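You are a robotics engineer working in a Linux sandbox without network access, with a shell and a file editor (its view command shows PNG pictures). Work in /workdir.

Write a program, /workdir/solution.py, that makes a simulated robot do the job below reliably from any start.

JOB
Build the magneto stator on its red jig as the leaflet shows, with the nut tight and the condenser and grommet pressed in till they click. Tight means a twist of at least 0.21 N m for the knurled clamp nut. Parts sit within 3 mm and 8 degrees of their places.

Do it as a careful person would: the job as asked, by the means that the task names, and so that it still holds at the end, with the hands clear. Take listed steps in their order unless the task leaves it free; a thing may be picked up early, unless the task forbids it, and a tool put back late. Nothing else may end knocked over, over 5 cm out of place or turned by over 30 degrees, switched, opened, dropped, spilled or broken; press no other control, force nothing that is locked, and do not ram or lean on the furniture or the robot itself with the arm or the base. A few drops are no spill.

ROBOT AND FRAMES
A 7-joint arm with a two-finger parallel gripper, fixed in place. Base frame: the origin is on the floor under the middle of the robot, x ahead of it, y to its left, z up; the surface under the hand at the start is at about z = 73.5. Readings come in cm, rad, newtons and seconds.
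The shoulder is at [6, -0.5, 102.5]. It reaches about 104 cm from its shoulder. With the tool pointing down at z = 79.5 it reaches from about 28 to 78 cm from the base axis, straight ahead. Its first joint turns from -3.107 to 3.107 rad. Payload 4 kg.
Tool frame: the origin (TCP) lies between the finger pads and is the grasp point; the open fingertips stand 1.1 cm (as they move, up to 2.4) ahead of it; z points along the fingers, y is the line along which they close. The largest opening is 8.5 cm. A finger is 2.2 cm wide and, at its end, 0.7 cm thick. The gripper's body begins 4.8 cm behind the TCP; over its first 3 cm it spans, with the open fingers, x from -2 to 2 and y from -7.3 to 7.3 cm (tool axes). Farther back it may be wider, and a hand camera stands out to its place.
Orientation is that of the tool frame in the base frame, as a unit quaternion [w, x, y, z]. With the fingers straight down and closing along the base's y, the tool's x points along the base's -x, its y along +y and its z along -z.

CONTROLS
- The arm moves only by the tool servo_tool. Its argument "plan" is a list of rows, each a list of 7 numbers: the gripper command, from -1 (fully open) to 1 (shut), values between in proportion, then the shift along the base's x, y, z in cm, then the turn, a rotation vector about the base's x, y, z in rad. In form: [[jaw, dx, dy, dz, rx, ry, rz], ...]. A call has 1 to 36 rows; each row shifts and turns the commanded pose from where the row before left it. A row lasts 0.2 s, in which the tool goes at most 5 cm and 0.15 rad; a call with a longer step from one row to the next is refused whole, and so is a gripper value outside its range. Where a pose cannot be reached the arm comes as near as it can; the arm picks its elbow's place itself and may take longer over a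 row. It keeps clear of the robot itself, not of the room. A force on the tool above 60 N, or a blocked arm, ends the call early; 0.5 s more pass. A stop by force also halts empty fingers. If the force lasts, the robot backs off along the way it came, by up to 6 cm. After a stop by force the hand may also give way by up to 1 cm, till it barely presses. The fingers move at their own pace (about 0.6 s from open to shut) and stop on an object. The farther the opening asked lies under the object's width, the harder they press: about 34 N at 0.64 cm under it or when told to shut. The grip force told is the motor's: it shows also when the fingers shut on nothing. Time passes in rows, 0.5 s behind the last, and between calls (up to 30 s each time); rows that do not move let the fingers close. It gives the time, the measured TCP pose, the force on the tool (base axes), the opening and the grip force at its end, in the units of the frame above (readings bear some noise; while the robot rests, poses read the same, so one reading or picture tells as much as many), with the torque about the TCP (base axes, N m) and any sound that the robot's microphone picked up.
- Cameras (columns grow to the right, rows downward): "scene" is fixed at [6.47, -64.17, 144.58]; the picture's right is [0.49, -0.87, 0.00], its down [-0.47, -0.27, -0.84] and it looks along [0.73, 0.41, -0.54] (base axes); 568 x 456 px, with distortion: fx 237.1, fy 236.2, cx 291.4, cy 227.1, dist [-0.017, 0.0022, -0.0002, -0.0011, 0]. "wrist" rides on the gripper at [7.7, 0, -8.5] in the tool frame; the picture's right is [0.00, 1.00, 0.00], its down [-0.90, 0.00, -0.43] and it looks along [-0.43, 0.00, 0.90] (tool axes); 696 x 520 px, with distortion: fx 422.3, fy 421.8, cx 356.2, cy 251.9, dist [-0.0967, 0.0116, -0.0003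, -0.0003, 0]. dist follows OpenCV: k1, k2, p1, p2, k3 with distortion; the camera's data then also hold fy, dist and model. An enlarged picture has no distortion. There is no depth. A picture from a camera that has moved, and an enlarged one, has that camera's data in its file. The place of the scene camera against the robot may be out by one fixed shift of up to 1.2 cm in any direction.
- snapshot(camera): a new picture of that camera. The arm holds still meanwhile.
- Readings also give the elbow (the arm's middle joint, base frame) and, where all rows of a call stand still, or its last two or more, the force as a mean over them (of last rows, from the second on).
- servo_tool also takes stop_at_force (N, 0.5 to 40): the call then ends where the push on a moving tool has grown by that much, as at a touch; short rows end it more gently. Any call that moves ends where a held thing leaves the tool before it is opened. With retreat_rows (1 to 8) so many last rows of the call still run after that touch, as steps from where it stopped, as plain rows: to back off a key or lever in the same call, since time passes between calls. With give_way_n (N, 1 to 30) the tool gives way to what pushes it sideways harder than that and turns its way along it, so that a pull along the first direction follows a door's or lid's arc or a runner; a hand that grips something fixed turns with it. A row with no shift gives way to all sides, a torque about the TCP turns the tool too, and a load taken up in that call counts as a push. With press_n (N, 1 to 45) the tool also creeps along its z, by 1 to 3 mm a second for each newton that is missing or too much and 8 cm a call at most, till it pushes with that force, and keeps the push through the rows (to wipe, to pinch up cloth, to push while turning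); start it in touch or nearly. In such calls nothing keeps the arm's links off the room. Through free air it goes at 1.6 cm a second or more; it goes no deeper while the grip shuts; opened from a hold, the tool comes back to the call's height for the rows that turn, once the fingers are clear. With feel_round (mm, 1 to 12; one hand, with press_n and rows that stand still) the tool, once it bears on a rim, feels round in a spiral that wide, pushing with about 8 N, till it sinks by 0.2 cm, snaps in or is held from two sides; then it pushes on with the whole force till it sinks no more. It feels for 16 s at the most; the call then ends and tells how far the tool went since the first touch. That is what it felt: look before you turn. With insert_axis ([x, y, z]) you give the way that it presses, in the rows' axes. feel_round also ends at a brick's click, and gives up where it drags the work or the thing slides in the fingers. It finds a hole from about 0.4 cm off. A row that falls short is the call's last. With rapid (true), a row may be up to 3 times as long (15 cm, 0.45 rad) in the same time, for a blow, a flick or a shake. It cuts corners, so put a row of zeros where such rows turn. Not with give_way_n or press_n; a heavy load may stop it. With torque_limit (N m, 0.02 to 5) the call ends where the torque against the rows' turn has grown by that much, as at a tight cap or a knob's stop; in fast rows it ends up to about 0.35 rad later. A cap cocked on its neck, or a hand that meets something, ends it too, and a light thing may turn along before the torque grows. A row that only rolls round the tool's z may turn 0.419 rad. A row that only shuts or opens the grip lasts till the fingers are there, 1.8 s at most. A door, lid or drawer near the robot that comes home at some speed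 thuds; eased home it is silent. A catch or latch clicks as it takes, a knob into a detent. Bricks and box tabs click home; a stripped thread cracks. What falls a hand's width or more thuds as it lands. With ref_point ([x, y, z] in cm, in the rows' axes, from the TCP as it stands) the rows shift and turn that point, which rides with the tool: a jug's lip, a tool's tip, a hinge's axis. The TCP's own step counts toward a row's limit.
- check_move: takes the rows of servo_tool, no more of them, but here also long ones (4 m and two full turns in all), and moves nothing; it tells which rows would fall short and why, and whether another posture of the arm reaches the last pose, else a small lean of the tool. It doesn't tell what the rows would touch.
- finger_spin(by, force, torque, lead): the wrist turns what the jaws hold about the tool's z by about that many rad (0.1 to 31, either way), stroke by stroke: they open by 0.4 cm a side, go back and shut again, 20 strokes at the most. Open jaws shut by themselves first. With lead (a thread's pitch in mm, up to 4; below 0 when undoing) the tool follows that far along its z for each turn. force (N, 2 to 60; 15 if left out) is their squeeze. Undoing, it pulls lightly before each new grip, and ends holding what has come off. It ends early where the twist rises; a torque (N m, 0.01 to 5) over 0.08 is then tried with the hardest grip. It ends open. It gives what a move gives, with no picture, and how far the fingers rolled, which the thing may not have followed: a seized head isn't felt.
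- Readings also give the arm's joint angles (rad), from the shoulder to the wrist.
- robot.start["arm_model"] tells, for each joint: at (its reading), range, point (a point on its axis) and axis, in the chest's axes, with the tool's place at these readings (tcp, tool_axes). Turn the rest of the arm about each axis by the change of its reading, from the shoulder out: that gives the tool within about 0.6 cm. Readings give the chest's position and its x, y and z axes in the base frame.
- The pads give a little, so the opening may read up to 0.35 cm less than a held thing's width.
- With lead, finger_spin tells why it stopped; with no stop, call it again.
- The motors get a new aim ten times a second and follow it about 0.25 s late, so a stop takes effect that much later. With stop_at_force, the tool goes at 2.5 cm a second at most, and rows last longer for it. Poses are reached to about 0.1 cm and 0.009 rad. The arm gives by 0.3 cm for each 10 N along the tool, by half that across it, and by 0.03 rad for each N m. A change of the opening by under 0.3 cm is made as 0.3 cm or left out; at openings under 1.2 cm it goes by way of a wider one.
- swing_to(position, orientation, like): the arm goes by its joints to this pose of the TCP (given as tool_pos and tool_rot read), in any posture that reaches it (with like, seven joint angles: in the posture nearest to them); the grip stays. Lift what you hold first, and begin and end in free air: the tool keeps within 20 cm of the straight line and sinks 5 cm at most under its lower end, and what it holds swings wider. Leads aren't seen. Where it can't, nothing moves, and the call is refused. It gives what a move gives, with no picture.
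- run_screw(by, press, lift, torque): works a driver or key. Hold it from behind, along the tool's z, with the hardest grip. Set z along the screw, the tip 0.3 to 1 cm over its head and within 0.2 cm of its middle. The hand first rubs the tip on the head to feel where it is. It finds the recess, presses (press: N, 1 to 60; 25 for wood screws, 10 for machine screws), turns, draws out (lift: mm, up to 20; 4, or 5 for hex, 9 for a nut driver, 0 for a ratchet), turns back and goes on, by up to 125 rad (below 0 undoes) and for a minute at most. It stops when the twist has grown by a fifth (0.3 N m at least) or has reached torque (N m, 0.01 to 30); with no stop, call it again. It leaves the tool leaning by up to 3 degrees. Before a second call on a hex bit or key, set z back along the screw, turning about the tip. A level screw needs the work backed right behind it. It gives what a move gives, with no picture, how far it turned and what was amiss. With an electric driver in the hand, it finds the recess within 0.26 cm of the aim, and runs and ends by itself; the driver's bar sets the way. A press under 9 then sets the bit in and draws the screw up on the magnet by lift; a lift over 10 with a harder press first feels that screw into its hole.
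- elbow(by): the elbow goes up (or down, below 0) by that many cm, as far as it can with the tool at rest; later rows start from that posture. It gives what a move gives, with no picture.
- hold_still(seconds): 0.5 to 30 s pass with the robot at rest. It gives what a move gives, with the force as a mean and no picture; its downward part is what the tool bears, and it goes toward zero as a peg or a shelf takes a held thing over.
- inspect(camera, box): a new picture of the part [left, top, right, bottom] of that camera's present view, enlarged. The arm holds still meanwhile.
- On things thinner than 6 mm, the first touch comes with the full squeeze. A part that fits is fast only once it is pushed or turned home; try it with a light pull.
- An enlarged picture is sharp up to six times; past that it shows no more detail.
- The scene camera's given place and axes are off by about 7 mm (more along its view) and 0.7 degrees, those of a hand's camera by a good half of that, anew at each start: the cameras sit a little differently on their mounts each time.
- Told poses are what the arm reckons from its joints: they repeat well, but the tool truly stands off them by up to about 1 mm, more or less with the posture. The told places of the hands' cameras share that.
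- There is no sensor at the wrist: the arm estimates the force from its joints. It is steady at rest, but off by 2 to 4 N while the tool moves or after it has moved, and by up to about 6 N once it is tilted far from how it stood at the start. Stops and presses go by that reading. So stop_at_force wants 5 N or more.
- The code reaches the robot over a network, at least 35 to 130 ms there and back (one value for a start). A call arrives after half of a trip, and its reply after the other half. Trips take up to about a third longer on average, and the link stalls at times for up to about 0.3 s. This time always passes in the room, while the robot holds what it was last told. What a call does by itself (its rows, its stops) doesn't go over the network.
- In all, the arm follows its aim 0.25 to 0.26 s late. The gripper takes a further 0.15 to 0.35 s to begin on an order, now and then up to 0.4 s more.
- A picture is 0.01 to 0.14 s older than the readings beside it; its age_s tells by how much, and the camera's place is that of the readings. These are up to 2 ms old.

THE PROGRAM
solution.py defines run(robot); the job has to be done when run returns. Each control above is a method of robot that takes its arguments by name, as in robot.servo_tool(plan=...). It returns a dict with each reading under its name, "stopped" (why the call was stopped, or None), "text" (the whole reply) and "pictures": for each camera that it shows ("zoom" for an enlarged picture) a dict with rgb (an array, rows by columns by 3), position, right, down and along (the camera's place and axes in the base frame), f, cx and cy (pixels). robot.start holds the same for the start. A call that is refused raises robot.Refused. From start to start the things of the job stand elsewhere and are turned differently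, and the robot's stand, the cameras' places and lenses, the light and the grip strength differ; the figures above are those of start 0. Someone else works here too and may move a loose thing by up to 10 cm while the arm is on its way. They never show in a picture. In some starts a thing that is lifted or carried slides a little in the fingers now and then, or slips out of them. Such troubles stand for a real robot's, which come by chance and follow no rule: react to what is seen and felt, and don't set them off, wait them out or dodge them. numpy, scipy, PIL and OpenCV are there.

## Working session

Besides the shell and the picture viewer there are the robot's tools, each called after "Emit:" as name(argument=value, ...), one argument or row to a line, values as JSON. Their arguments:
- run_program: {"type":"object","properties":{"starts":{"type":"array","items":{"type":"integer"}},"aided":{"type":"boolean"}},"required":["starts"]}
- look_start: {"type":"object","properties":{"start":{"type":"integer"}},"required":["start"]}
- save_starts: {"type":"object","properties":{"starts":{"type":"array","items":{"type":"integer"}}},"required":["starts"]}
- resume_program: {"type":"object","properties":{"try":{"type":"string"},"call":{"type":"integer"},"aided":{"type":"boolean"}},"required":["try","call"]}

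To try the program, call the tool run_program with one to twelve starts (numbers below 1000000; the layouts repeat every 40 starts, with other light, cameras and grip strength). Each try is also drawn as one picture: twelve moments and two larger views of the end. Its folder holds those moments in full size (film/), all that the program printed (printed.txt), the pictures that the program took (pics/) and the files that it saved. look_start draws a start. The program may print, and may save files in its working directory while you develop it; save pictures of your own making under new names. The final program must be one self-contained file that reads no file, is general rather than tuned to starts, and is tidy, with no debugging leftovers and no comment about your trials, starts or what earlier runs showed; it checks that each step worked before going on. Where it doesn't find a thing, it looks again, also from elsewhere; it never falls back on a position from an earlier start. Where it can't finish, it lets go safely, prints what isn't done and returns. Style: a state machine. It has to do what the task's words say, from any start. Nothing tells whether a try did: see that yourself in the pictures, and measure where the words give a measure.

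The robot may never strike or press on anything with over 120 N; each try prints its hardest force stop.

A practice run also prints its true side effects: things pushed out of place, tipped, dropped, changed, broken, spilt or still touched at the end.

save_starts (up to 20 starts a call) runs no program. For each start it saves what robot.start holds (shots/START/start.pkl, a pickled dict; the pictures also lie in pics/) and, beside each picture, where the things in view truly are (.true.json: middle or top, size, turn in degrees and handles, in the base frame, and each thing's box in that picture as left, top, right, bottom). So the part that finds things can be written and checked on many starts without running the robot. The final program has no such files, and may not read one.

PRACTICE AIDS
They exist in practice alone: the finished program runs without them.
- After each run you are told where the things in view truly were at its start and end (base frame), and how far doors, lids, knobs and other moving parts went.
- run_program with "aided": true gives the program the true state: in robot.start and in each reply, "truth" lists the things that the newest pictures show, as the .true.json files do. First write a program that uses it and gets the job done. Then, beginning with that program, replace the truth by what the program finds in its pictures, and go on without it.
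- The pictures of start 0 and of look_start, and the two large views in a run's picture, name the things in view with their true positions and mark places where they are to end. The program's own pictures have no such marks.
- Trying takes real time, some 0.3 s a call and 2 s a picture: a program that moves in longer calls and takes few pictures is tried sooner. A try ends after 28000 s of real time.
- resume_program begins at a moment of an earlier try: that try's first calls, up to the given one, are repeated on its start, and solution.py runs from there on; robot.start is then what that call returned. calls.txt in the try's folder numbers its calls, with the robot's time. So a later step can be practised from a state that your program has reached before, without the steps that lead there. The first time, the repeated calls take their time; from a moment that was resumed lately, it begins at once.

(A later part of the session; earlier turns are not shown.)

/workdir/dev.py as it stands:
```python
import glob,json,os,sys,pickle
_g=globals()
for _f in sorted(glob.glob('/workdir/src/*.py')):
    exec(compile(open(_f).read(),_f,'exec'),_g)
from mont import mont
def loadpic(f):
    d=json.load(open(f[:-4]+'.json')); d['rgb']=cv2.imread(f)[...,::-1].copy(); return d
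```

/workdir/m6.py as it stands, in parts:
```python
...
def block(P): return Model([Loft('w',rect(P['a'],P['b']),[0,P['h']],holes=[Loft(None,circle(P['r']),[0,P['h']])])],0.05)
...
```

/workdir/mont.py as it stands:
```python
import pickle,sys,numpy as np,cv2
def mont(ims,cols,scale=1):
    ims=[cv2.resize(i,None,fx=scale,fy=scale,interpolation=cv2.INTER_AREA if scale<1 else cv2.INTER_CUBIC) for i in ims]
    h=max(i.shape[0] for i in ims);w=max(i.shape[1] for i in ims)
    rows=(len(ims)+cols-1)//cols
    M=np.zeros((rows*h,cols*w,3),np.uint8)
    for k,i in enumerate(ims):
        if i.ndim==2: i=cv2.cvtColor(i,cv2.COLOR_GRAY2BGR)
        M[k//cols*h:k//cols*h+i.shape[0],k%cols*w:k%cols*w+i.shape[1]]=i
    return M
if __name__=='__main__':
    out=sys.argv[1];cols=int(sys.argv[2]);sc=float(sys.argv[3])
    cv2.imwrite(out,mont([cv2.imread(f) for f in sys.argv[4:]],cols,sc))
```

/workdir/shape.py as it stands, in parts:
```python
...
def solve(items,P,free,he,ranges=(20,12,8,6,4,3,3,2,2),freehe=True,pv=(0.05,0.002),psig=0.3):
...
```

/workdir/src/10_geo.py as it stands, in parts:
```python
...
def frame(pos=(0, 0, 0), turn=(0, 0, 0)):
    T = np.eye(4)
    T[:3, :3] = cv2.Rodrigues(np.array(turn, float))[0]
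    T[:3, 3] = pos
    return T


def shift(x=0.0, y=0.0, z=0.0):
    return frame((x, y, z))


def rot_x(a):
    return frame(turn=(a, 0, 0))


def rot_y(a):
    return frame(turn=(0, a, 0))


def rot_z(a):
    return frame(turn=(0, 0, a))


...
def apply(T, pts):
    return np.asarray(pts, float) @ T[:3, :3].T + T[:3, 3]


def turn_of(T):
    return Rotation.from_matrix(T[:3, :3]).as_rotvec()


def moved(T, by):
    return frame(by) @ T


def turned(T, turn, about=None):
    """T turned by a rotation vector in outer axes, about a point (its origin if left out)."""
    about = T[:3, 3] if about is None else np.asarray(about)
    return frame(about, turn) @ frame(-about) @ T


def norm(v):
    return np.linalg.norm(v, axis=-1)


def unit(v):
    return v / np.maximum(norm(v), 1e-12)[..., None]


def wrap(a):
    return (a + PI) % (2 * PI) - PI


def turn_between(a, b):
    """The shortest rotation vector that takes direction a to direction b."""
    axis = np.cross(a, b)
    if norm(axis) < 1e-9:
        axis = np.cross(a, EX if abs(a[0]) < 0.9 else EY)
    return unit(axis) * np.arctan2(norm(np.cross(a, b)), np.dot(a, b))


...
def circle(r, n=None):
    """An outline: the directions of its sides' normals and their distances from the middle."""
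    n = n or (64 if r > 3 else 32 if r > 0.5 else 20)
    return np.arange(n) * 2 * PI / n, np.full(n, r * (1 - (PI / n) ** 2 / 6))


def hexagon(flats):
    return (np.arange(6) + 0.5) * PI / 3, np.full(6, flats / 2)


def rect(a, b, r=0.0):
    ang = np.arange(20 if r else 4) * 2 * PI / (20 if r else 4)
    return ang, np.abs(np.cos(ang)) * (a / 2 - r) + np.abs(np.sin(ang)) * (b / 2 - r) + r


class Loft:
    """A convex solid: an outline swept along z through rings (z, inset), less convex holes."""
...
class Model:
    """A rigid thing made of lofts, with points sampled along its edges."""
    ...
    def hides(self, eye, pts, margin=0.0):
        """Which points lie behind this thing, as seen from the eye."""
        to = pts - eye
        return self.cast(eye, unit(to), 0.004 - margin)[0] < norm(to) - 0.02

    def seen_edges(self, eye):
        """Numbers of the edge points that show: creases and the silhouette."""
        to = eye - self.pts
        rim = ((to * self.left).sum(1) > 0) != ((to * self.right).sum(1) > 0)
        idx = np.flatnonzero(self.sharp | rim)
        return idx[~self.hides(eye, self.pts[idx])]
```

View /workdir/v/a.png

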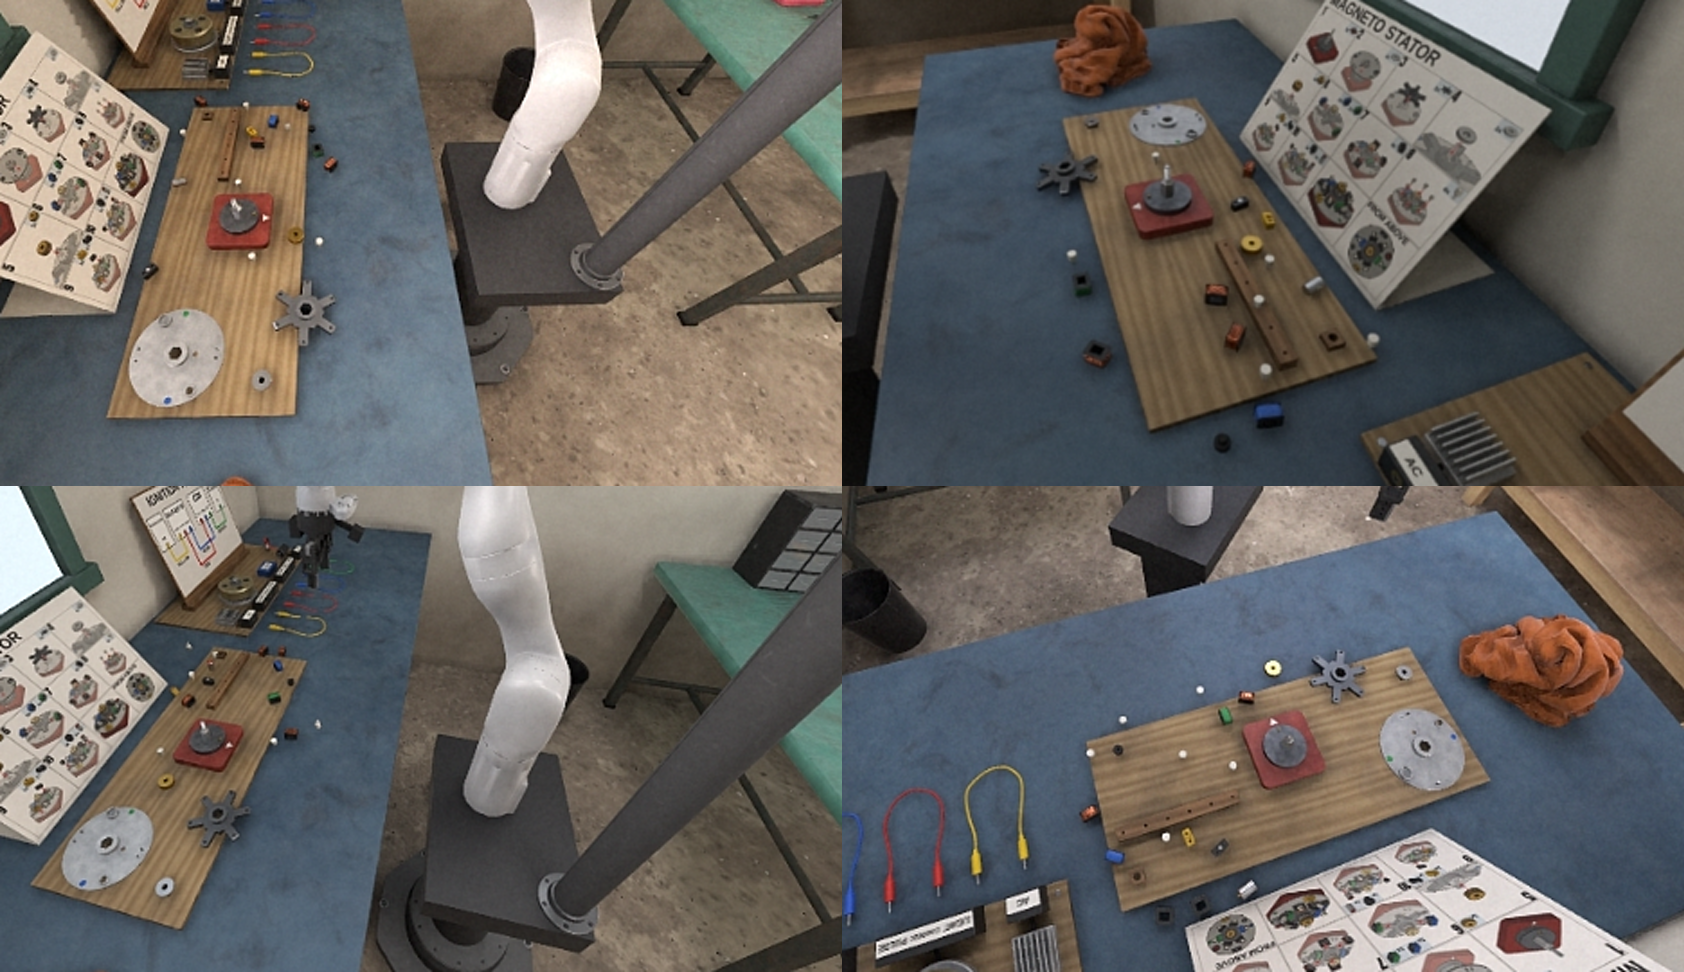

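```bash
cd /workdir && cat > src/20_things.py <<'E'


# ---------------------------------------------------------------- the things of the job (cm)

def disc(stuff, r, rings, at=None, holes=(), edged=True):
    return Loft(stuff, circle(r), rings, at, holes, edged)


def box(stuff, a, b, rings, at=None, r=0.0, holes=(), edged=True):
    return Loft(stuff, rect(a, b, r), rings, at, holes, edged)


def hex_hole(top, edged=True):
    return Loft(None, hexagon(1.85), [0, top], edged=edged)


# The jig's frame: on the post's axis, on top of the grey disc, with the white triangle at -x.
BOARD_Z, TABLE_Z, STUD_TOP = -3.0, -4.0, 5.2
TRIANGLE = shift(-4.62, 0, -1.2)
GROMMET_SEAT, CONDENSER_SEAT = shift(-3.0, 5.196), shift(3.0, -5.196)
POLES = [rot_z(PI / 6 + k * PI / 3) for k in range(6)]
ALONG_X = rot_y(PI / 2)

JIG = Model([box('red', 11.2, 11.2, [BOARD_Z, -1.2], r=1.2),
             disc('iron', 3.6, [-1.2, 0]),
             Loft('steel', hexagon(1.8), [0, 2.45, (3.18, 0.44)]),
             disc('steel', 0.4, [3.18, 5.0, (STUD_TOP, 0.09)]),
             disc('brass', 0.245, [0, 0.4, (0.58, 0.08)], shift(-2.8))], 0.15,
            marks=[((np.radians([0, 120, 240]), np.full(3, 0.43)), TRIANGLE)])


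def plate_model():
    pins = [shift(-6.1, 0.13 + y) for y in (-0.6, 0.6)] + [shift(6.1, y) for y in (-0.9, 0.9)]
    holes = [hex_hole(0.3, False), disc(None, 0.37, [0, 0.3], shift(-2.8)),
             disc(None, 0.53, [0, 0.3], GROMMET_SEAT, edged=False)]
    return Model([disc('alu', 7.2, [0, 0.3], holes=holes),
                  disc('alu', 1.8, [0.3, 1.2], holes=[hex_hole(1.2)]),
                  disc('alu', 0.83, [0.3, 0.6], GROMMET_SEAT, [disc(None, 0.53, [0, 0.6], GROMMET_SEAT)]),
                  disc('alu', 1.0, [0.3, 0.9], CONDENSER_SEAT, [disc(None, 0.83, [0.3, 0.9], CONDENSER_SEAT)]),
                  *[disc('steel', 0.2, [0.3, 1.05, (1.2, 0.07)], at) for at in pins]], 0.15,
                 marks=[(circle(0.5), shift(0, y, 0.3)) for y in (-6.4, 6.4)])


def core_model():
    poles = [box('iron', 1.0, 1.39, [2.65, 5.23, (5.5, 0.13)], at @ shift(z=0.5) @ ALONG_X,
                 holes=[disc(None, 0.222, [0, 1], at @ shift(4.9))]) for at in POLES]
    return Model([Loft('iron', hexagon(5.3), [0, 1], holes=[hex_hole(1, False)]),
                  disc('iron', 1.6, [1, 2], holes=[hex_hole(2)]), *poles], 0.12)


def coil_model(wire):
    bore, tunnel = (box(None, 1.07, 1.48, [-0.75, 0.75], ALONG_X, edged=e) for e in (True, False))
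    return Model([box('black', 2.2, 2.8, [-0.75, -0.67], ALONG_X, 0.35, [bore]),
                  box('black', 2.2, 2.8, [0.67, 0.75], ALONG_X, 0.35, [tunnel]),
                  box(wire, 2.0, 2.6, [-0.67, 0.67], ALONG_X, 0.5, [tunnel], edged=False)])


def block_model(stuff, length, height, r, pitch, top):
    holes = [disc(None, 0.233, [0, height], shift(0, y)) for y in (-pitch, pitch)]
    return Model([box(stuff, 1.29, length, [0, height], r=r, holes=holes), top], 0.07)


MODELS = {
    'plate': plate_model(),
    'core': core_model(),
    'washer': Model([disc('steel', 1.39, [0, 0.4], holes=[disc(None, 0.48, [0, 0.4])])]),
    'nut': Model([disc('brass', 1.48, [0, 1.4], holes=[disc(None, 0.42, [0, 1.4])])]),
    'blue coil': coil_model('blue'),
    'green coil': coil_model('green'),
    'copper coil': coil_model('copper'),
    'peg': Model([disc('white', 0.2, [(0, 0.04), 0.1, 1.25]),
                  disc('white', 0.6, [1.25, 2.08, (2.2, 0.07)])], 0.07),
    'terminal block': block_model('yellow', 2.39, 1.3, 0.2, 0.6, box('brass', 0.8, 0.1, [1.3, 1.9])),
    'pickup': block_model('black', 2.79, 1.4, 0.3, 0.9, disc('steel', 0.3, [1.4, 1.48])),
    'grommet': Model([disc('black', 0.5, [(0, 0.1), 0.18, 0.63]),
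                      disc('black', 0.85, [(0.63, 0.09), 0.75, 1.45, (1.55, 0.09)])], 0.07),
    'condenser': Model([disc('steel', 0.8, [(0, 0.12), 0.1, 2.48, (2.58, 0.12)]),
                        disc('red', 0.65, [2.58, 2.63]), disc('brass', 0.15, [2.63, 3.0])], 0.08)}


# ---------------------------------------------------------------- the hand, in the tool's frame

OPEN = 8.5
CAMERA = frame((7.69, 0, -8.48), (0, -0.4448, 0)) @ rot_z(PI / 2)


def tip(width):
    """How far the fingertips stand ahead of the TCP at this opening."""
    return np.sqrt(5.715 ** 2 - (width / 2 - 0.5) ** 2) - 3.2


def finger_frames(width):
    """For each finger: the middle of its tip's inner edge, with y pointing outward."""
    return [rot_z(a) @ shift(0, width / 2, tip(width)) for a in (0, PI)]


def finger_model():
    ang = np.r_[np.arange(9) * PI / 8, 1.5 * PI]
    outline = ang, np.r_[np.abs(np.cos(ang[:9])) * 0.78 - np.sin(ang[:9]) * 0.3 + 0.3, 3.74]
    across = rot_x(PI / 2)
    return Model([Loft('black', outline, [-0.155, 0], across),
                  Loft('pad', outline, [-0.667, -0.155], across),
                  box('black', 1.3, 0.72, [-5, -1.1, (-0.6, 0.1)], shift(0, 1.02), edged=False),
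                  box('black', 3.9, 2.9, [-9, -3.9], shift(0, 1.6), edged=False)], 0.08)


FINGER = finger_model()
E
cat > src/30_arm.py <<'E'


# ---------------------------------------------------------------- the arm

DOWN = rot_y(PI)
UPPER_ARM, FOREARM, HAND_LENGTH = 42.08, 31.43, 30.95


def upright(pos, yaw, lean=(0, 0, 0)):
    """A tool pose with the fingers down, turned by yaw and then leaned by a rotation vector."""
    return frame(pos, lean) @ rot_z(yaw) @ DOWN


def yaw_and_lean(T):
    lean = turn_between(-EZ, T[:3, 2])
    flat = turned(T, -lean)
    return np.arctan2(-flat[1, 0], -flat[0, 0]), lean


def tilt_of(T):
    return np.arccos(np.clip(-T[2, 2], -1, 1))


class Arm:
    """Moves the tool from where it is measured to be, and keeps the newest readings."""

    def __init__(self, robot):
        self.robot, self.jaw = robot, -1.0
        joints = np.array(robot.start['arm_model']['point']) + robot.start['chest position']
        self.shoulder = np.r_[joints[0, :2], joints[1, 2]]
        self.read(robot.start)

    def read(self, reply):
        w, x, y, z = reply['tool_rot']
        self.pose = frame(reply['tool_pos'], Rotation.from_quat([x, y, z, w]).as_rotvec())
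        self.width = float(reply['grip_width'])
        self.force = np.array(reply['contact_force'], float)
        self.joints = np.array(reply['joint angles'], float)
        self.stopped, self.text = reply['stopped'], reply['text']
        return not self.stopped

    def call(self, control, **arguments):
        return self.read(getattr(self.robot, control)(**arguments))

    def posture(self, T):
        """Whether the arm, elbow up, takes this pose with ease, and its wrist's roll (0 to 2 pi)."""
        x, z = T[:3, 0], T[:3, 2]
        to = T[:3, 3] - HAND_LENGTH * z - self.shoulder
        far = norm(to)
        along = to / far
        side = unit(np.cross(EZ, along))
        foot = (UPPER_ARM ** 2 - FOREARM ** 2 + far ** 2) / (2 * far)
        elbow = foot * along + np.sqrt(max(UPPER_ARM ** 2 - foot ** 2, 0)) * np.cross(along, side)
        fore = unit(to - elbow)
        hinge = np.cross(fore, z)
        bend = np.arctan2(norm(hinge), fore @ z)
        twist = np.arccos(np.clip(side @ unit(hinge), -1, 1))
        easy = 26 < far < 71.5 and 0.1 + 0.25 * twist < bend < 1.95 and twist < 1.8
        return easy, np.arctan2(-x @ hinge, x @ np.cross(hinge, z)) % (2 * PI)

    def reaches(self, T):
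        return self.posture(T)[0]

    def state(self):
        """The tool's pose with its roll, counted as the last joint counts it."""
        joint = self.joints[6] + PI
        return self.pose, joint + wrap(self.posture(self.pose)[1] - joint)

    def roll_to(self, goal, roll):
        """The roll with which to arrive at the goal from this roll, and the effort of it."""
        ends = self.posture(goal)[1] + 2 * PI * np.array([-1, 0, 1])
        effort = np.abs(ends - roll) + 8 * np.maximum(np.abs(ends - PI) - 2.95, 0)
        return ends[effort.argmin()], effort.min()

    def effort(self, goal):
        return self.roll_to(goal, self.state()[1])[1]

    def leg(self, start, roll, goal, step=4.6):
        """Poses, a row apart, on a straight way to the goal that the last joint can follow."""
        (yaw0, lean0), (yaw1, lean1) = yaw_and_lean(start), yaw_and_lean(goal)
        end = self.roll_to(goal, roll)[0]
        a, b = start[:3, 3], goal[:3, 3]
        bearings = [np.arctan2(*(p - self.shoulder)[1::-1]) for p in (a, b)]
        swing = end - roll + bearings[1] - bearings[0]
        swing += wrap(yaw1 - yaw0 - swing)
        rows = max(norm(b - a) / step, np.hypot(swing, 1.2 * norm(lean1 - lean0)) / 0.13)
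        speeds = np.r_[0.5, np.ones(int(np.ceil(rows)) - 1), 0.5] if rows > 0.5 else np.ones(1)
        return [upright(a + (b - a) * s, yaw0 + swing * s, lean0 + (lean1 - lean0) * s)
                for s in np.cumsum(speeds) / speeds.sum()], end

    def path(self, goals, step=4.6):
        (pose, roll), poses = self.state(), []
        for goal in goals:
            leg, roll = self.leg(pose, roll, goal, step)
            poses, pose = poses + leg, goal
        return poses

    def follow(self, poses, **options):
        """Runs through the poses; False if the move was stopped."""
        rows = [[self.jaw, *map(float, b[:3, 3] - a[:3, 3]), *map(float, turn_of(b @ inv(a)))]
                for a, b in zip([self.pose, *poses], poses)]
        return all(self.call('servo_tool', plan=rows[k:k + 36], **options)
                   for k in range(0, len(rows), 36))

    def move(self, *goals, step=4.6, **options):
        return self.follow(self.path(goals, step), **options)

    def settle(self, goal, within=0.03, tries=3):
        """Corrects what is left of a move, as far as the joints' friction allows."""
        for _ in range(tries):
            off, askew = gap(self.pose, goal)
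            if (off < within and askew < 0.01) or not self.move(goal):
                break

    def set_jaw(self, width):
        """Sets the opening that the next move asks for; 0 squeezes."""
        self.jaw = float(np.clip(1 - 2 * width / OPEN, -1, 1))

    def grip(self, width):
        self.set_jaw(width)
        self.follow([self.pose])
E
cat > src/40_see.py <<'E'


# ---------------------------------------------------------------- pictures and edge fitting

def camera_pose(picture):
    axes = np.array([picture['right'], picture['down'], picture['along']], float).T
    return frame(picture['position'], Rotation.from_matrix(axes).as_rotvec())


def sample(image, uv):
    """The image's values at pixel places of shape (rows, columns, 2)."""
    uv = uv.astype(np.float32)
    return cv2.remap(image, uv[..., 0], uv[..., 1], cv2.INTER_LINEAR, borderMode=cv2.BORDER_REPLICATE)


class View:
    """A picture without distortion, with the camera's pose and the hand's as it was taken."""

    def __init__(self, picture, pose, tool=None, width=OPEN):
        self.rgb, self.f = picture['rgb'], picture['f']
        self.centre = np.array([picture['cx'], picture['cy']])
        self.size = np.array(self.rgb.shape[1::-1])
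        self.pose, self.tool, self.width = pose, tool, width
        self.log = cv2.GaussianBlur(np.log(self.rgb.astype(np.float32) + 20), (0, 0), 1.0)

    @property
    def eye(self):
        return self.pose[:3, 3]

    def fingers(self):
        return [(FINGER, self.tool @ at) for at in finger_frames(self.width)]

    def pixels(self, pts):
        q = apply(inv(self.pose), pts)
        return q[..., :2] / np.maximum(q[..., 2:], 0.1) * self.f + self.centre

    def rays(self, uv):
        flat = (np.asarray(uv, float) - self.centre) / self.f
        return unit(np.concatenate([flat, np.ones_like(flat[..., :1])], -1)) @ self.pose[:3, :3].T

    def ground(self, uv, z):
        """Where the rays through these pixels meet the level z."""
        rays = self.rays(uv)
        return self.eye + rays * (z - self.eye[2]) / np.minimum(rays[..., 2:], -1e-3)

    def inside(self, uv, margin=3):
        return ((uv > margin) & (uv < self.size - 1 - margin)).all(-1)

    def scale(self, point):
        """Pixels for each cm at that point."""
        return self.f / max((point - self.eye) @ self.pose[:3, 2], 1.0)

    def clear(self, pts, others, margin=0.03):
        """Which points are in the picture and not behind one of the (model, pose) pairs."""
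        free = self.inside(self.pixels(pts))
        for model, pose in others:
            back = inv(pose)
            free[free] = ~model.hides(apply(back, self.eye), apply(back, pts[free]), margin)
        return free


class Edges:
    """The picture's edges within reach (pixels) of a model's, sought along their normals."""

    def __init__(self, view, model, pose, reach, others):
        idx = model.seen_edges(apply(inv(pose), view.eye))
        idx = idx[view.clear(apply(pose, model.pts[idx]), others)]
        self.idx, p = idx, model.pts[idx]
        A = inv(view.pose) @ pose
        q, run = apply(A, p), model.along[idx] @ A[:3, :3].T
        flat, zoom = q[:, :2] / q[:, 2:], view.f / q[:, 2:]
        tangent = (run[:, :2] - flat * run[:, 2:]) * zoom
        self.length = model.length[idx] * norm(tangent) / zoom[:, 0]
        self.weight = np.minimum(model.length[idx] * norm(tangent) / 8, 1)
        tangent = unit(tangent)
        normal = np.c_[-tangent[:, 1], tangent[:, 0]]
        pull = (np.c_[normal, -(normal * flat).sum(1)] * zoom) @ A[:3, :3]
        self.jacobian = np.c_[pull, np.cross(p, pull)]
        self.uv = flat * view.f + view.centre
        self.offset, self.strength = self.search(view.log, self.uv, normal, tangent, reach)

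    @staticmethod
    def search(image, uv, normal, tangent, reach):
        """Places and strengths (0 to 1) of the steps in each profile."""
        if not len(uv):
            return np.zeros((0, 1)), np.zeros((0, 1))
        steps = np.arange(-int(reach) - 2, int(reach) + 3.0)
        line = uv[:, None] + normal[:, None] * steps[:, None]
        profile = sum(sample(image, line + tangent[:, None] * s) for s in (-1.5, 0, 1.5)) / 3
        slope = norm(profile[:, 2:] - profile[:, :-2]) / 2
        before, here, after = slope[:, :-2], slope[:, 1:-1], slope[:, 2:]
        bulge = np.maximum(2 * here - before - after, 1e-9)
        sharp = np.maximum(here - 0.015, 0) * ((here > before) & (here >= after))
        return steps[2:-2] + np.clip((after - before) / (2 * bulge), -0.5, 0.5), sharp / (sharp + 0.05)

    def match(self, step, spread):
        miss = self.offset - (self.jacobian @ step)[:, None]
        score = self.strength * np.exp(-0.5 * (miss / spread) ** 2)
        best = np.arange(len(score)), score.argmax(1)
        return self.offset[best], score[best]

    def terms(self, step, spread):
        """Normal equations for the model's shift and turn, in its own axes."""
        offset, score = self.match(step, spread)
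        weighted = self.jacobian.T * (self.weight * score / max(spread, 1) ** 2)
        return weighted @ self.jacobian, weighted @ offset


def stepped(pose, step):
    return pose @ frame(step[:3], step[3:])


def step_between(a, b):
    change = inv(a) @ b
    return np.r_[change[:3, 3], turn_of(change)]


def carried(T):
    """Maps a small shift and turn in T's outer axes to the same in its own axes."""
    back = inv(T)
    R = back[:3, :3]
    return np.block([[R, np.cross(back[:3, 3], R.T).T], [np.zeros((3, 3)), R]])


def trust(pose, about, shifts, turns):
    """How firmly a pose is held, given its spread along and round the axes of the frame about."""
    to = carried(inv(pose) @ about)
    spread = np.r_[np.broadcast_to(shifts, 3), np.broadcast_to(turns, 3)]
    return to.T @ np.diag(spread ** -2.0) @ to


class Fit:
    """A model's pose, drawn from a first guess onto the edges in some views."""

    def __init__(self, views, model, pose, reach, others=(), held=None):
        guess = pose
        held = trust(pose, pose @ frame(model.middle), 1.0, 0.5) if held is None else held
        scale = [v.scale(apply(pose, model.middle)) for v in views]
        while True:
            last = reach * max(scale) <= 4
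            edges = [Edges(v, model, pose, max(reach * s, 3), [*v.fingers(), *others])
                     for v, s in zip(views, scale)]
            step, home = np.zeros(6), held @ step_between(pose, guess)
            for part in (0.5, 0.35, 0.25, 0.17):
                terms = [e.terms(step, max(reach * s * part, 1.2)) for e, s in zip(edges, scale)]
                step = np.linalg.solve(held + sum(t[0] for t in terms), home + sum(t[1] for t in terms))
            pose, reach = stepped(pose, step), reach / 2.5
            if last:
                break
        self.pose, self.edges = pose, edges
        self.scores = [e.match(step, 1.5)[1] for e in edges]
        length, score = np.concatenate([e.length for e in edges]), np.concatenate(self.scores)
        self.seen = length.sum()
        self.support = (length * (score > 0.15)).sum() / max(self.seen, 1e-6)


class Eyes:
    """The hand's camera: takes enlarged pictures and knows where it truly sits on the hand."""

    def __init__(self, arm):
        self.arm, self.lens = arm, arm.robot.start['pictures']['wrist']
        self.mount = CAMERA
        self.bias = camera_pose(self.lens)[:3, 3] - (arm.pose @ CAMERA)[:3, 3]

    def snap(self, point=None, radius=0.0):
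        """A view that takes in the radius round the point, or all that the camera sees."""
        size = np.array(self.lens['rgb'].shape[1::-1], float)
        middle, half = size / 2, size / 2
        if point is not None:
            q = apply(inv(self.arm.pose @ self.mount), point)
            flat = q[:2] / q[2]
            middle = flat * (1 + self.lens['dist'][0] * (flat @ flat)) * self.lens['f']
            half = half * np.clip(radius / q[2] * self.lens['f'] / half[1], 1 / 6, 1)
            middle = np.clip(middle + (self.lens['cx'], self.lens['cy']), half, size - half)
        box = [int(round(v)) for v in (*(middle - half), *(middle + half))]
        picture = self.arm.robot.inspect(camera='wrist', box=box)['pictures']['zoom']
        tool = moved(camera_pose(picture), -self.bias) @ inv(CAMERA)
        return View(picture, tool @ self.mount, tool, self.arm.width)

    def viewpoint(self, point, yaw, distance, slant):
        """The upright tool pose that sees the point from that distance, slant from straight above."""
        eye = point + distance * apply(rot_z(yaw), (-np.sin(slant), 0, np.cos(slant)))
        return moved(upright((0, 0, 0), yaw), eye - (upright((0, 0, 0), yaw) @ self.mount)[:3, 3])

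    def calibrate(self, views, finger_views, jig):
        """Fits the camera's mount and the jig's pose together; returns the latter."""
        for reach in (0.7, 0.3, 0.12, 0.05, 0.03):
            sights = []
            for view in views + finger_views:
                view.pose = view.tool @ self.mount
                things = [(JIG, jig, view.fingers())] if view in views else \
                    [(*finger, ()) for finger in view.fingers()]
                for model, pose, others in things:
                    pixels = max(reach * view.scale(pose[:3, 3]), 3)
                    chain = np.c_[-carried(inv(view.pose) @ pose), np.eye(6) * (model is JIG)]
                    sights.append((Edges(view, model, pose, pixels, others), pixels, chain))
            held = np.diag(np.r_[[0.5] * 3, [0.012] * 3, [2] * 3, 0.002, 0.002, 0.2] ** -2.0)
            home = held @ np.r_[step_between(self.mount, CAMERA), 0, 0, 0, -jig[2, 1], jig[2, 0], 0]
            step = np.zeros(12)
            for part in (0.5, 0.35, 0.25, 0.17):
                matrix, vector = held.copy(), home.copy()
                for edges, pixels, chain in sights:
                    a, b = edges.terms(chain @ step, max(pixels * part, 1.2))
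                    matrix, vector = matrix + chain.T @ a @ chain, vector + chain.T @ b
                step = np.linalg.solve(matrix, vector)
            self.mount, jig = stepped(self.mount, step[:6]), stepped(jig, step[6:])
        for view in views + finger_views:
            view.pose = view.tool @ self.mount
        return jig
E
cat >> dev.py <<'E'
np.set_printoptions(suppress=True,precision=3,linewidth=160)
def draw(view,edges=(),scores=(),gamma=0.8):
    im=(255*(view.rgb[...,::-1]/255.)**gamma).astype(np.uint8).copy()
    for e,sc in zip(edges,scores):
        for (u,w),s in zip(e.uv,sc): cv2.circle(im,(int(u*8),int(w*8)),8,(0,255,0) if s>.15 else (0,0,255),-1,cv2.LINE_AA,3)
    return im
def over(view,things,gamma=0.8,reach=3):
    E=[Edges(view,m,p,reach,()) for m,p in things]
    return draw(view,E,[e.match(np.zeros(6),1.5)[1] for e in E],gamma)
def truth(s):
    th={}
    for c in ('scene','wrist'):
        for t in json.load(open(f'/workdir/shots/{s%40}/pics/000_{c}.true.json'))['things']: th[(t['name'],tuple(t['centre']))]=t
    return list(th.values())
E
cat > t1.py <<'E'
from dev import *
print(CAMERA)
F6=sorted(glob.glob('runs/006_start0/pics/*zoom.png')); F7=sorted(glob.glob('runs/007_start0/pics/*zoom.png'))
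class R: start=pickle.load(open('shots/0/start.pkl','rb'))
arm=Arm(R); eyes=Eyes(arm); print(eyes.bias,arm.shoulder,arm.state()[1]-PI,arm.joints)
def vw(f,w=8.52):
    p=loadpic(f); tool=moved(camera_pose(p),-eyes.bias)@inv(CAMERA); return View(p,tool@CAMERA,tool,w)
vs=[vw(f) for f in F6[:4]]; W=[8.52,6.83,5.12,3.43,2.52,1.72,0.88,0.0]; fv=[vw(F7[5+k],W[k]) for k in (2,4)]
import time;t=time.time()
jig=eyes.calibrate(vs,fv,shift(63.2,2.1,77.5)); print(time.time()-t,jig,step_between(CAMERA,eyes.mount))
cv2.imwrite('v/a.png',mont([over(v,[(JIG,jig)]) for v in vs[:2]]+[over(v,v.fingers(),0.6) for v in fv],2,1))
eyes.mount=CAMERA; jig=eyes.calibrate(vs,[],shift(63.2,2.1,77.5)); print(jig,step_between(CAMERA,eyes.mount))
eyes.mount=CAMERA; jig=eyes.calibrate([],fv,shift(63.2,2.1,77.5)); print(step_between(CAMERA,eyes.mount))
E
python3 t1.py
```

```text
[[ 0.    -0.903 -0.43   7.69 ]
 [ 1.     0.     0.     0.   ]
 [ 0.    -0.43   0.903 -8.48 ]
 [ 0.     0.     0.     1.   ]]
[-0.08  -0.065  0.   ] [  6.    -0.01 102.49] -2.8146920671549696 [-0.005  0.229  0.421  1.546 -0.094  1.388 -2.709]
0.1601269245147705 [[ 1.    -0.005  0.002 62.974]
 [ 0.005  1.    -0.001  1.97 ]
 [-0.002  0.002  1.    77.511]
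 [ 0.     0.     0.     1.   ]] [ 0.211 -0.216  0.538  0.006 -0.001 -0.003]
[[ 1.     0.014  0.002 62.974]
 [-0.014  1.     0.     1.966]
 [-0.002 -0.     1.    77.624]
 [ 0.     0.     0.     1.   ]] [ 0.304 -0.273  0.394  0.001 -0.006  0.011]
[ 0.195 -0.249  0.559  0.002  0.    -0.003]
```

View /workdir/v/a.png

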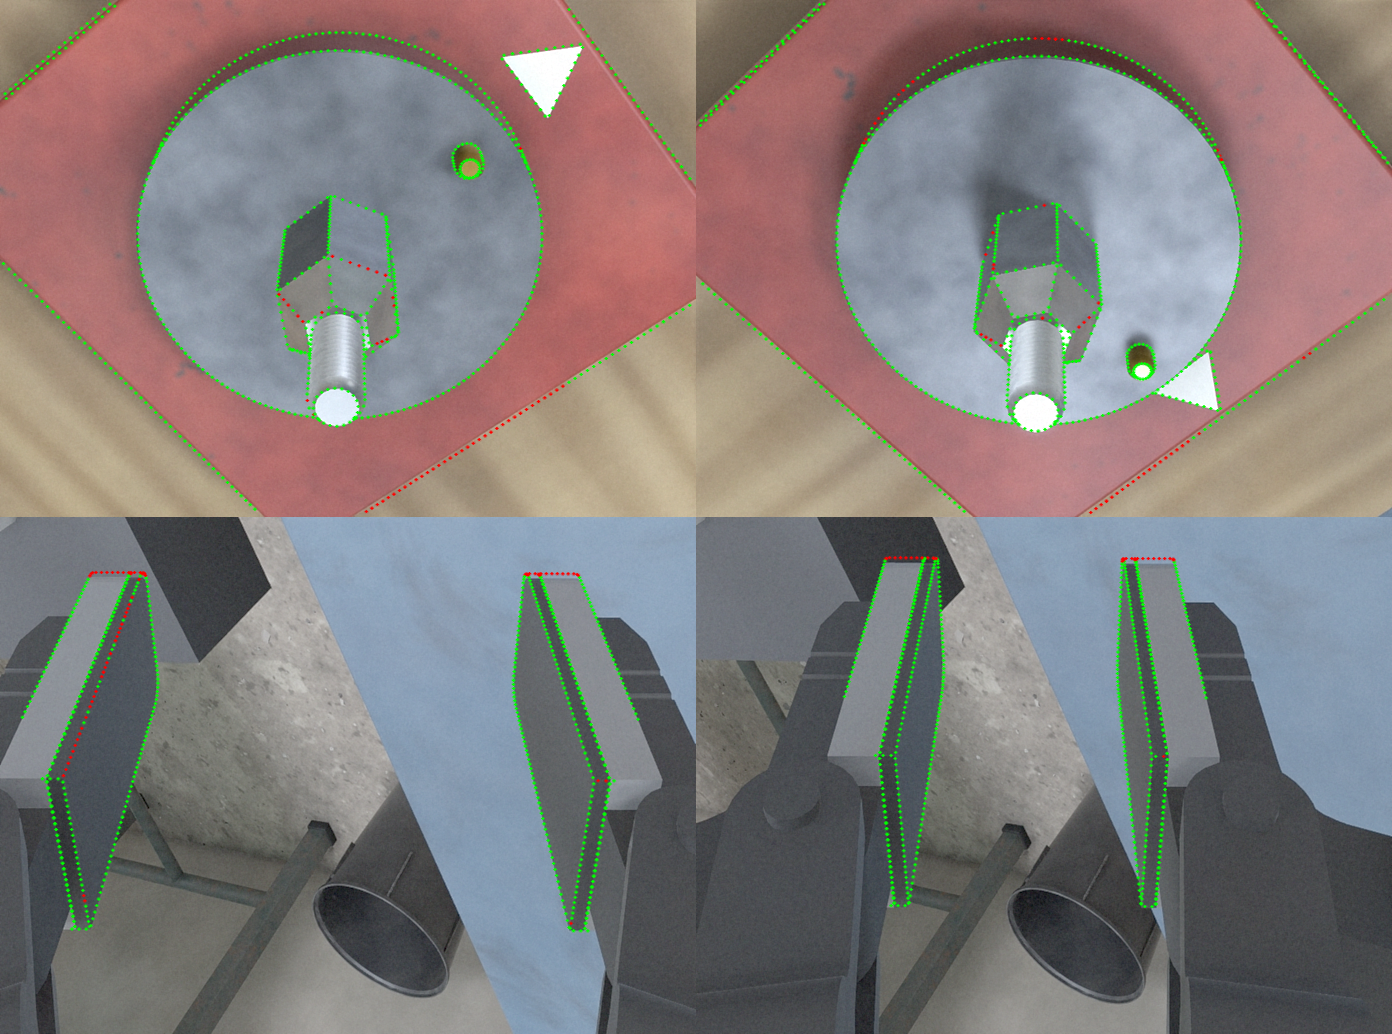

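```bash
cd /workdir && mkdir -p probes && cat > probes/collect.py <<'E'

import pickle, time, os
def red_patches(view, z):
    r, g, b = np.moveaxis(cv2.GaussianBlur(view.rgb, (0, 0), 1.0).astype(np.float32) + 4, 2, 0)
    mask = (r > 1.55 * g) & (g < 1.45 * b) & (r > 1.4 * b)
    count, label = cv2.connectedComponents(cv2.morphologyEx(mask.astype(np.uint8), cv2.MORPH_CLOSE, np.ones((5, 5))))
    found = []
    for k in range(1, count):
        uv = np.argwhere(label == k)[:, ::-1]
        if len(uv) > 40:
            pts = view.ground(uv, z)
            (x, y), sides, angle = cv2.minAreaRect(pts[:, :2].astype(np.float32))
            found.append((norm(np.array(sides) - 12), frame((x, y, z + 1.2), (0, 0, np.radians(angle)))))
    return sorted(found, key=lambda f: f[0])

def run(robot):
    t0=time.time(); print('start',t0,os.cpu_count(),os.getcwd())
    arm = Arm(robot); eyes = Eyes(arm); D=dict(cal=[],fing=[],sur=[],close=[],first=[]); TR={}
    raw=robot.inspect
    def insp(**k):
        r=raw(**k); insp.truth=r.get('truth'); return r
    class R:
        start=robot.start
        inspect=staticmethod(insp); servo_tool=staticmethod(robot.servo_tool)
    arm.robot=R
    def keep(key,v,**k):
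        tr=insp.truth
        D[key].append(dict(png=cv2.imencode('.png',v.rgb)[1],f=v.f,cx=v.centre[0],cy=v.centre[1],tool=v.tool,width=v.width,pose=arm.pose,q=arm.joints,truth=tr,**k))
        if tr:
            for t in (tr['things'] if isinstance(tr,dict) and 'things' in tr else tr if isinstance(tr,list) else sum([x if isinstance(x,list) else x.get('things',[]) for x in tr.values()],[])):
                TR[(t['name'],tuple(np.round(t['centre'])))]=t
        return v
    bearing=lambda p:np.arctan2(*(p-arm.shoulder)[1::-1])
    jig=None
    for k in (0,-0.6,0.6):
        p=arm.shoulder+apply(rot_z(k),(55,0,0)); p[2]=74
        arm.move(eyes.viewpoint(p,k+0.2,46,0.3))
        v=keep('first',eyes.snap()); c=red_patches(v,76.3); print([(round(a,1),b[:2,3].round(1)) for a,b in c[:3]])
        if c and c[0][0]<3: jig=c[0][1]; break
    p=jig[:3,3]; a=bearing(p); views=[]
    for yaw,slant,side in ((0.2,0.15,-6),(0.2,0.6,6),(1.7,0.45,0),(3.3,0.15,6),(3.3,0.4,-6)):
        arm.move(eyes.viewpoint(p,a+yaw,25,slant)@shift(0,side))
        views.append(keep('cal',eyes.snap(p,7.5)))
    fits=[Fit(views,JIG,jig@rot_z(k*PI/2),1.5,held=trust(jig,jig,1,(0.01,0.01,0.2))) for k in range(4)]
    white=[sum(sample(v.log,v.pixels(apply(f.pose@TRIANGLE,[[[0,0,0]]])))[0,0,1] for v in views) for f in fits]
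    jig=fits[np.argmax(white)].pose; print('white',np.round(white,1),[round(f.support,2) for f in fits])
    fv=[]
    q=apply(jig,(-16,0,-4))
    for w in (5.0,2.0):
        arm.set_jaw(w); arm.move(eyes.viewpoint(q,a+1.7,30,0.1)) if w==5 else arm.grip(w)
        fv.append(keep('fing',eyes.snap(apply(arm.pose,(0,0,0.5)),3.0)))
    arm.set_jaw(OPEN)
    jig=eyes.calibrate(views,fv,jig); print('jig',jig[:3,3].round(3),turn_of(jig).round(4),'mount',step_between(CAMERA,eyes.mount).round(4),'bias',eyes.bias.round(3))
    D.update(jig=jig,mount=eyes.mount,bias=eyes.bias)
    for j,y in enumerate((27,9,-9,-27)):
        for x in (-15,1,17)[::1 if j%2==0 else -1]:
            p=apply(jig,(x,y,-3)); yaw=np.arctan2(jig[1,0],jig[0,0])+PI/2
            for slant,yaw in ((0.25,bearing(p)+0.2),(0.5,bearing(p)+0.2)):
                T=eyes.viewpoint(p,yaw,34,slant)
                if arm.reaches(T): break
            arm.move(T); keep('sur',eyes.snap(p,11.5),p=p)
    print('survey done',time.time()-t0,len(TR))
    todo=[t for t in TR.values() if np.hypot(*(np.array(t['centre'])-jig[:3,3])[:2])<50]
    for roll in (0.3,1.5):
        left=list(todo)
        while left:
            t=min(left,key=lambda t:norm(np.array(t['centre'])-arm.pose[:3,3])); left.remove(t); p=np.array(t['centre'])
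            for slant,r in ((0.5,roll),(0.7,roll),(0.75,0.3 if roll<1 else 0.8)):
                T=eyes.viewpoint(p,bearing(p)+r,22/np.cos(slant),slant)
                if arm.reaches(T): break
            else: print('no view',t); continue
            if not arm.move(T): print('stop',arm.stopped)
            keep('close',eyes.snap(p+np.random.randn(3)*0.3,max(t['size'])/2+2.3),thing=t)
    D['things']=todo
    pickle.dump(D,open('data.pkl','wb')); print('end',time.time(),time.time()-t0,len(todo))
E
cat src/*.py probes/collect.py > solution.py
```

```text
(no output)
```

Emit:
run_program(
  starts=[1,5,33],
  aided=true,
)

```text
start 1: the program ran to its end; ended at 94 s after 112 calls; force stops 0; side effects: none; picture: runs/009_start1/film.png
truly, at the start (base frame, cm): stator back plate middle [65.0, 30.5, 75.1], turned -90.0 degrees; six pole core middle [45.4, 24.2, 75.3], turned 29.0 degrees; thick clamp washer middle [51.5, 34.5, 75.5], turned -90.0 degrees; green charge coil middle [44.2, -11.2, 74.3], turned -97.0 degrees; white locking peg middle [59.5, -1.4, 75.6], turned 16.0 degrees; copper lighting coil middle [41.3, -6.8, 74.6], turned -36.0 degrees; copper lighting coil middle [47.7, -23.8, 75.6], turned 65.0 degrees; blue battery coil middle [54.1, -18.7, 75.6], turned 167.0 degrees; white locking peg middle [73.8, -16.2, 74.6], turned -109.0 degrees; copper lighting coil middle [57.0, -12.5, 75.6], turned -90.0 degrees; white locking peg middle [50.7, -16.6, 75.6], turned 69.0 degrees; copper lighting coil middle [72.1, -26.6, 74.6], turned 49.0 degrees; white locking peg middle [60.7, -23.5, 75.6], turned -5.0 degrees; black pulse pickup middle [72.7, 16.7, 75.3], turned 50.0 degrees; yellow terminal block middle [58.7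, -15.9, 75.4], turned 129.0 degrees; knurled clamp nut middle [47.7, 10.2, 75.2], turned -106.0 degrees
truly, at the end (base frame, cm): stator back plate middle [65.0, 30.5, 75.1], turned -90.0 degrees; six pole core middle [45.4, 24.2, 75.3], turned 29.0 degrees; thick clamp washer middle [51.5, 34.5, 75.5], turned -90.0 degrees; green charge coil middle [44.2, -11.2, 74.3], turned -97.0 degrees; white locking peg middle [59.5, -1.4, 75.6], turned 16.0 degrees; copper lighting coil middle [41.3, -6.8, 74.6], turned -36.0 degrees; copper lighting coil middle [47.7, -23.8, 75.6], turned 65.0 degrees; white locking peg middle [55.0, 14.7, 75.6], turned -67.0 degrees; blue battery coil middle [54.1, -18.7, 75.6], turned 167.0 degrees; copper lighting coil middle [57.0, -12.5, 75.6], turned -90.0 degrees; copper lighting coil middle [72.1, -26.6, 74.6], turned 49.0 degrees; black pulse pickup middle [72.7, 16.7, 75.3], turned 50.0 degrees; yellow terminal block middle [58.7, -15.9, 75.4], turned 129.0 degrees; knurled clamp nut middle [47.7, 10.2, 75.2], turned -106.0 degrees; silver condenser middle [71.8, -2.5, 75.3], turned 167.0 degrees; stator leaflet middle [87.1, 2.6, 86.8], turned -89.0 degrees
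start 1798465780.503386 2 /workdir/runs/009_start1
[(np.float64(1.1), array([57.8,  6.9])), (np.float64(3.1), array([111.2,  30.5])), (np.float64(10.2), array([78.7, -2.2]))]
white [22.8 23.1 22.8 27.6] [np.float64(0.83), np.float64(0.91), np.float64(0.83), np.float64(0.96)]
jig [57.941  7.038 77.5  ] [-0.      0.0016 -0.0022] mount [ 3.300e-03  1.880e-01 -1.426e-01  5.000e-03 -1.000e-04 -3.700e-03] bias [ 0.06 -0.06  0.  ]
survey done 40.41870188713074 18
end 1798465884.2637708 103.76038551330566 18

start 5: the program ran to its end; ended at 108 s after 105 calls; force stops 0; side effects: none; picture: runs/009_start5/film.png
truly, at the start (base frame, cm): stator back plate middle [65.0, 20.5, 75.1], turned -90.0 degrees; six pole core middle [44.9, 10.9, 75.3], turned -103.0 degrees; thick clamp washer middle [51.5, 24.5, 75.5], turned -90.0 degrees; green charge coil middle [43.3, -13.4, 74.3], turned -173.0 degrees; white locking peg middle [59.5, 8.9, 75.6], turned -105.0 degrees; copper lighting coil middle [58.8, -21.5, 75.6], turned 65.0 degrees; white locking peg middle [42.8, -8.8, 74.6], turned 88.0 degrees; copper lighting coil middle [58.7, -28.0, 75.6], turned 136.0 degrees; white locking peg middle [67.3, -18.7, 75.6], turned -170.0 degrees; blue battery coil middle [58.6, -37.4, 74.6], turned 78.0 degrees; white locking peg middle [63.0, -24.8, 76.0], turned -90.0 degrees; copper lighting coil middle [73.4, 1.5, 75.6], turned 139.0 degrees; white locking peg middle [73.2, -33.7, 75.6], turned -165.0 degrees; copper lighting coil middle [43.2, -24.4, 74.3], turned 27.0 degrees; white locking peg middle [59.9, -33.5, 75.6], turned 156.0 degrees; black pulse pickup middle [68.6, -5.7, 75.3], turned 12.0 degrees
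truly, at the end (base frame, cm): stator back plate middle [65.0, 20.5, 75.1], turned -90.0 degrees; six pole core middle [44.9, 10.9, 75.3], turned -103.0 degrees; thick clamp washer middle [51.5, 24.5, 75.5], turned -90.0 degrees; green charge coil middle [43.3, -13.4, 74.3], turned -173.0 degrees; white locking peg middle [59.5, 8.9, 75.6], turned -105.0 degrees; copper lighting coil middle [58.8, -21.5, 75.6], turned 65.0 degrees; white locking peg middle [42.8, -8.8, 74.6], turned 88.0 degrees; copper lighting coil middle [58.7, -28.0, 75.6], turned 136.0 degrees; white locking peg middle [67.3, -18.7, 75.6], turned -170.0 degrees; blue battery coil middle [58.6, -37.4, 74.6], turned 78.0 degrees; white locking peg middle [63.0, -24.8, 76.0], turned -90.0 degrees; copper lighting coil middle [73.4, 1.5, 75.6], turned 139.0 degrees; white locking peg middle [73.2, -33.7, 75.6], turned -165.0 degrees; copper lighting coil middle [43.2, -24.4, 74.3], turned 27.0 degrees; white locking peg middle [59.9, -33.5, 75.6], turned 156.0 degrees; black pulse pickup middle [68.6, -5.7, 75.3], turned 12.0 degrees
start 1798465780.866555 2 /workdir/runs/009_start5
[(np.float64(0.7), array([57.7, -2.9])), (np.float64(1.4), array([114.7,  15.2])), (np.float64(9.5), array([ 78.9, -13.1]))]
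white [23.2 22.9 23.  25.8] [np.float64(0.32), np.float64(0.34), np.float64(0.32), np.float64(0.35)]
jig [58.007 -3.039 78.016] [ 0.0014 -0.0006 -0.0027] mount [-1.656e-01  2.223e-01  7.335e-01  9.000e-04 -2.200e-03  2.000e-04] bias [ 0.047 -0.028 -0.015]
survey done 50.03037619590759 16
end 1798465890.176417 109.30986332893372 16

start 33: the program ran to its end; ended at 112 s after 116 calls; force stops 0; side effects: none; picture: runs/009_start33/film.png
truly, at the start (base frame, cm): stator back plate middle [67.5, -31.5, 75.1], turned -135.0 degrees; six pole core middle [50.1, -25.3, 75.5], turned 104.0 degrees; thick clamp washer middle [60.8, -19.1, 75.5], turned -135.0 degrees; green charge coil middle [34.9, -42.5, 75.6], turned -134.0 degrees; white locking peg middle [39.7, -49.8, 75.6], turned 65.0 degrees; copper lighting coil middle [36.7, -37.5, 75.6], turned 109.0 degrees; white locking peg middle [28.6, -40.0, 74.6], turned -160.0 degrees; copper lighting coil middle [22.5, -67.3, 74.6], turned 148.0 degrees; blue battery coil middle [29.6, -70.6, 75.6], turned 103.0 degrees; copper lighting coil middle [44.2, -70.4, 74.3], turned -36.0 degrees; copper lighting coil middle [40.2, -74.1, 74.3], turned -2.0 degrees; black pulse pickup middle [43.3, -62.1, 75.3], turned 69.0 degrees; yellow terminal block middle [38.3, -63.0, 75.4], turned -37.0 degrees; knurled clamp nut middle [38.7, -29.3, 74.2], turned 85.0 degrees; silver condenser middle [49.4, -65.4, 74.3], turned 150.0 degrees; black cable grommet middle [21.3, -56.4, 75.3], turned -89.0 degrees
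truly, at the end (base frame, cm): stator back plate middle [67.5, -31.5, 75.1], turned -135.0 degrees; six pole core middle [50.1, -25.3, 75.5], turned 104.0 degrees; thick clamp washer middle [60.8, -19.1, 75.5], turned -135.0 degrees; green charge coil middle [34.9, -42.5, 75.6], turned -134.0 degrees; white locking peg middle [39.7, -49.8, 75.6], turned 65.0 degrees; copper lighting coil middle [36.7, -37.5, 75.6], turned 109.0 degrees; copper lighting coil middle [22.5, -67.3, 74.6], turned 148.0 degrees; white locking peg middle [31.5, -52.1, 75.6], turned -168.0 degrees; blue battery coil middle [29.6, -70.6, 75.6], turned 103.0 degrees; white locking peg middle [35.2, -64.6, 75.6], turned -169.0 degrees; copper lighting coil middle [44.2, -70.4, 74.3], turned -36.0 degrees; white locking peg middle [19.2, -51.4, 74.6], turned -116.0 degrees; copper lighting coil middle [40.2, -74.1, 74.3], turned -2.0 degrees; white locking peg middle [17.7, -59.1, 75.6], turned -19.0 degrees; black pulse pickup middle [43.3, -62.1, 75.3], turned 69.0 degrees; yellow terminal block middle [38.3, -63.0, 75.4], turned -37.0 degrees
start 1798465780.3766413 2 /workdir/runs/009_start33
[(np.float64(13.0), array([78.6, -5.5])), (np.float64(13.6), array([ 87.5, -14.5])), (np.float64(15.0), array([ 84.1, -13. ]))]
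[(np.float64(0.3), array([ 45.4, -43.4])), (np.float64(4.9), array([ 96.4, -73.3])), (np.float64(9.6), array([ 54.5, -64.9]))]
white [22.2 22.3 22.9 25.3] [np.float64(0.38), np.float64(0.39), np.float64(0.39), np.float64(0.41)]
jig [ 45.965 -43.09   77.936] [-0.001   0.0013 -0.7838] mount [ 8.760e-02  9.470e-02  6.272e-01 -2.200e-03  4.000e-03  6.000e-04] bias [0.09 0.07 0.02]
survey done 51.05699872970581 20
no view {'name': 'silver condenser', 'centre': [49.4, -65.4, 74.3], 'size': [1.5, 1.5, 3.0], 'yaw': 150.0, 'tilt': 90, 'foot_top_z': [73.3, 75.3]}
no view {'name': 'copper lighting coil', 'centre': [40.2, -74.1, 74.3], 'size': [1.5, 2.8, 2.2], 'yaw': -2.0, 'tilt': 90, 'foot_top_z': [73.5, 75.0]}
no view {'name': 'copper lighting coil', 'centre': [44.2, -70.4, 74.3], 'size': [1.5, 2.8, 2.2], 'yaw': -36.0, 'tilt': 90, 'foot_top_z': [73.5, 75.0]}
end 1798465896.4069023 116.03026175498962 20
```

```bash
cd /workdir && cat >> dev.py <<'E'
def load(d,mount=None):
    D=pickle.load(open(d+'/data.pkl','rb')); m=D['mount'] if mount is None else mount
    for k in ('first','cal','fing','sur','close'):
        L=[]
        for e in D[k]:
            v=View(dict(rgb=cv2.imdecode(e['png'],1),f=e['f'],cx=e['cx'],cy=e['cy']),e['tool']@m,e['tool'],e['width']); v.e=e; L.append(v)
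        D[k]=L
    return D
E
python3 - <<'E'
from dev import *
ims=[]
for s in (1,5,33):
    D=load(f'runs/009_start{s}')
    ims+=[over(v,[(JIG,D['jig'])]) for v in D['cal'][1:4:2]]+[over(v,v.fingers(),0.6) for v in D['fing'][:1]]
cv2.imwrite('v/a.png',mont(ims,3,0.9))
print(str(D['close'][0].e['truth'])[:600])
E
```

```text
[{'name': 'stator back plate', 'centre': [67.5, -31.5, 75.1], 'size': [14.4, 14.4, 1.2], 'yaw': -135.0, 'tilt': 0, 'foot_top_z': [74.5, 75.7]}, {'name': 'six pole core', 'centre': [50.1, -25.3, 75.5], 'size': [11.0, 10.1, 2.0], 'yaw': 104.0, 'tilt': 0, 'foot_top_z': [74.5, 76.5]}, {'name': 'thick clamp washer', 'centre': [60.8, -19.1, 75.5], 'size': [2.8, 2.8, 0.4], 'yaw': -135.0, 'tilt': 0, 'foot_top_z': [75.3, 75.7]}, {'name': 'green charge coil', 'centre': [34.9, -42.5, 75.6], 'size': [1.5, 2.8, 2.2], 'yaw': -134.0, 'tilt': 0, 'foot_top_z': [74.5, 76.7]}, {'name': 'white locking peg', 'cent
```

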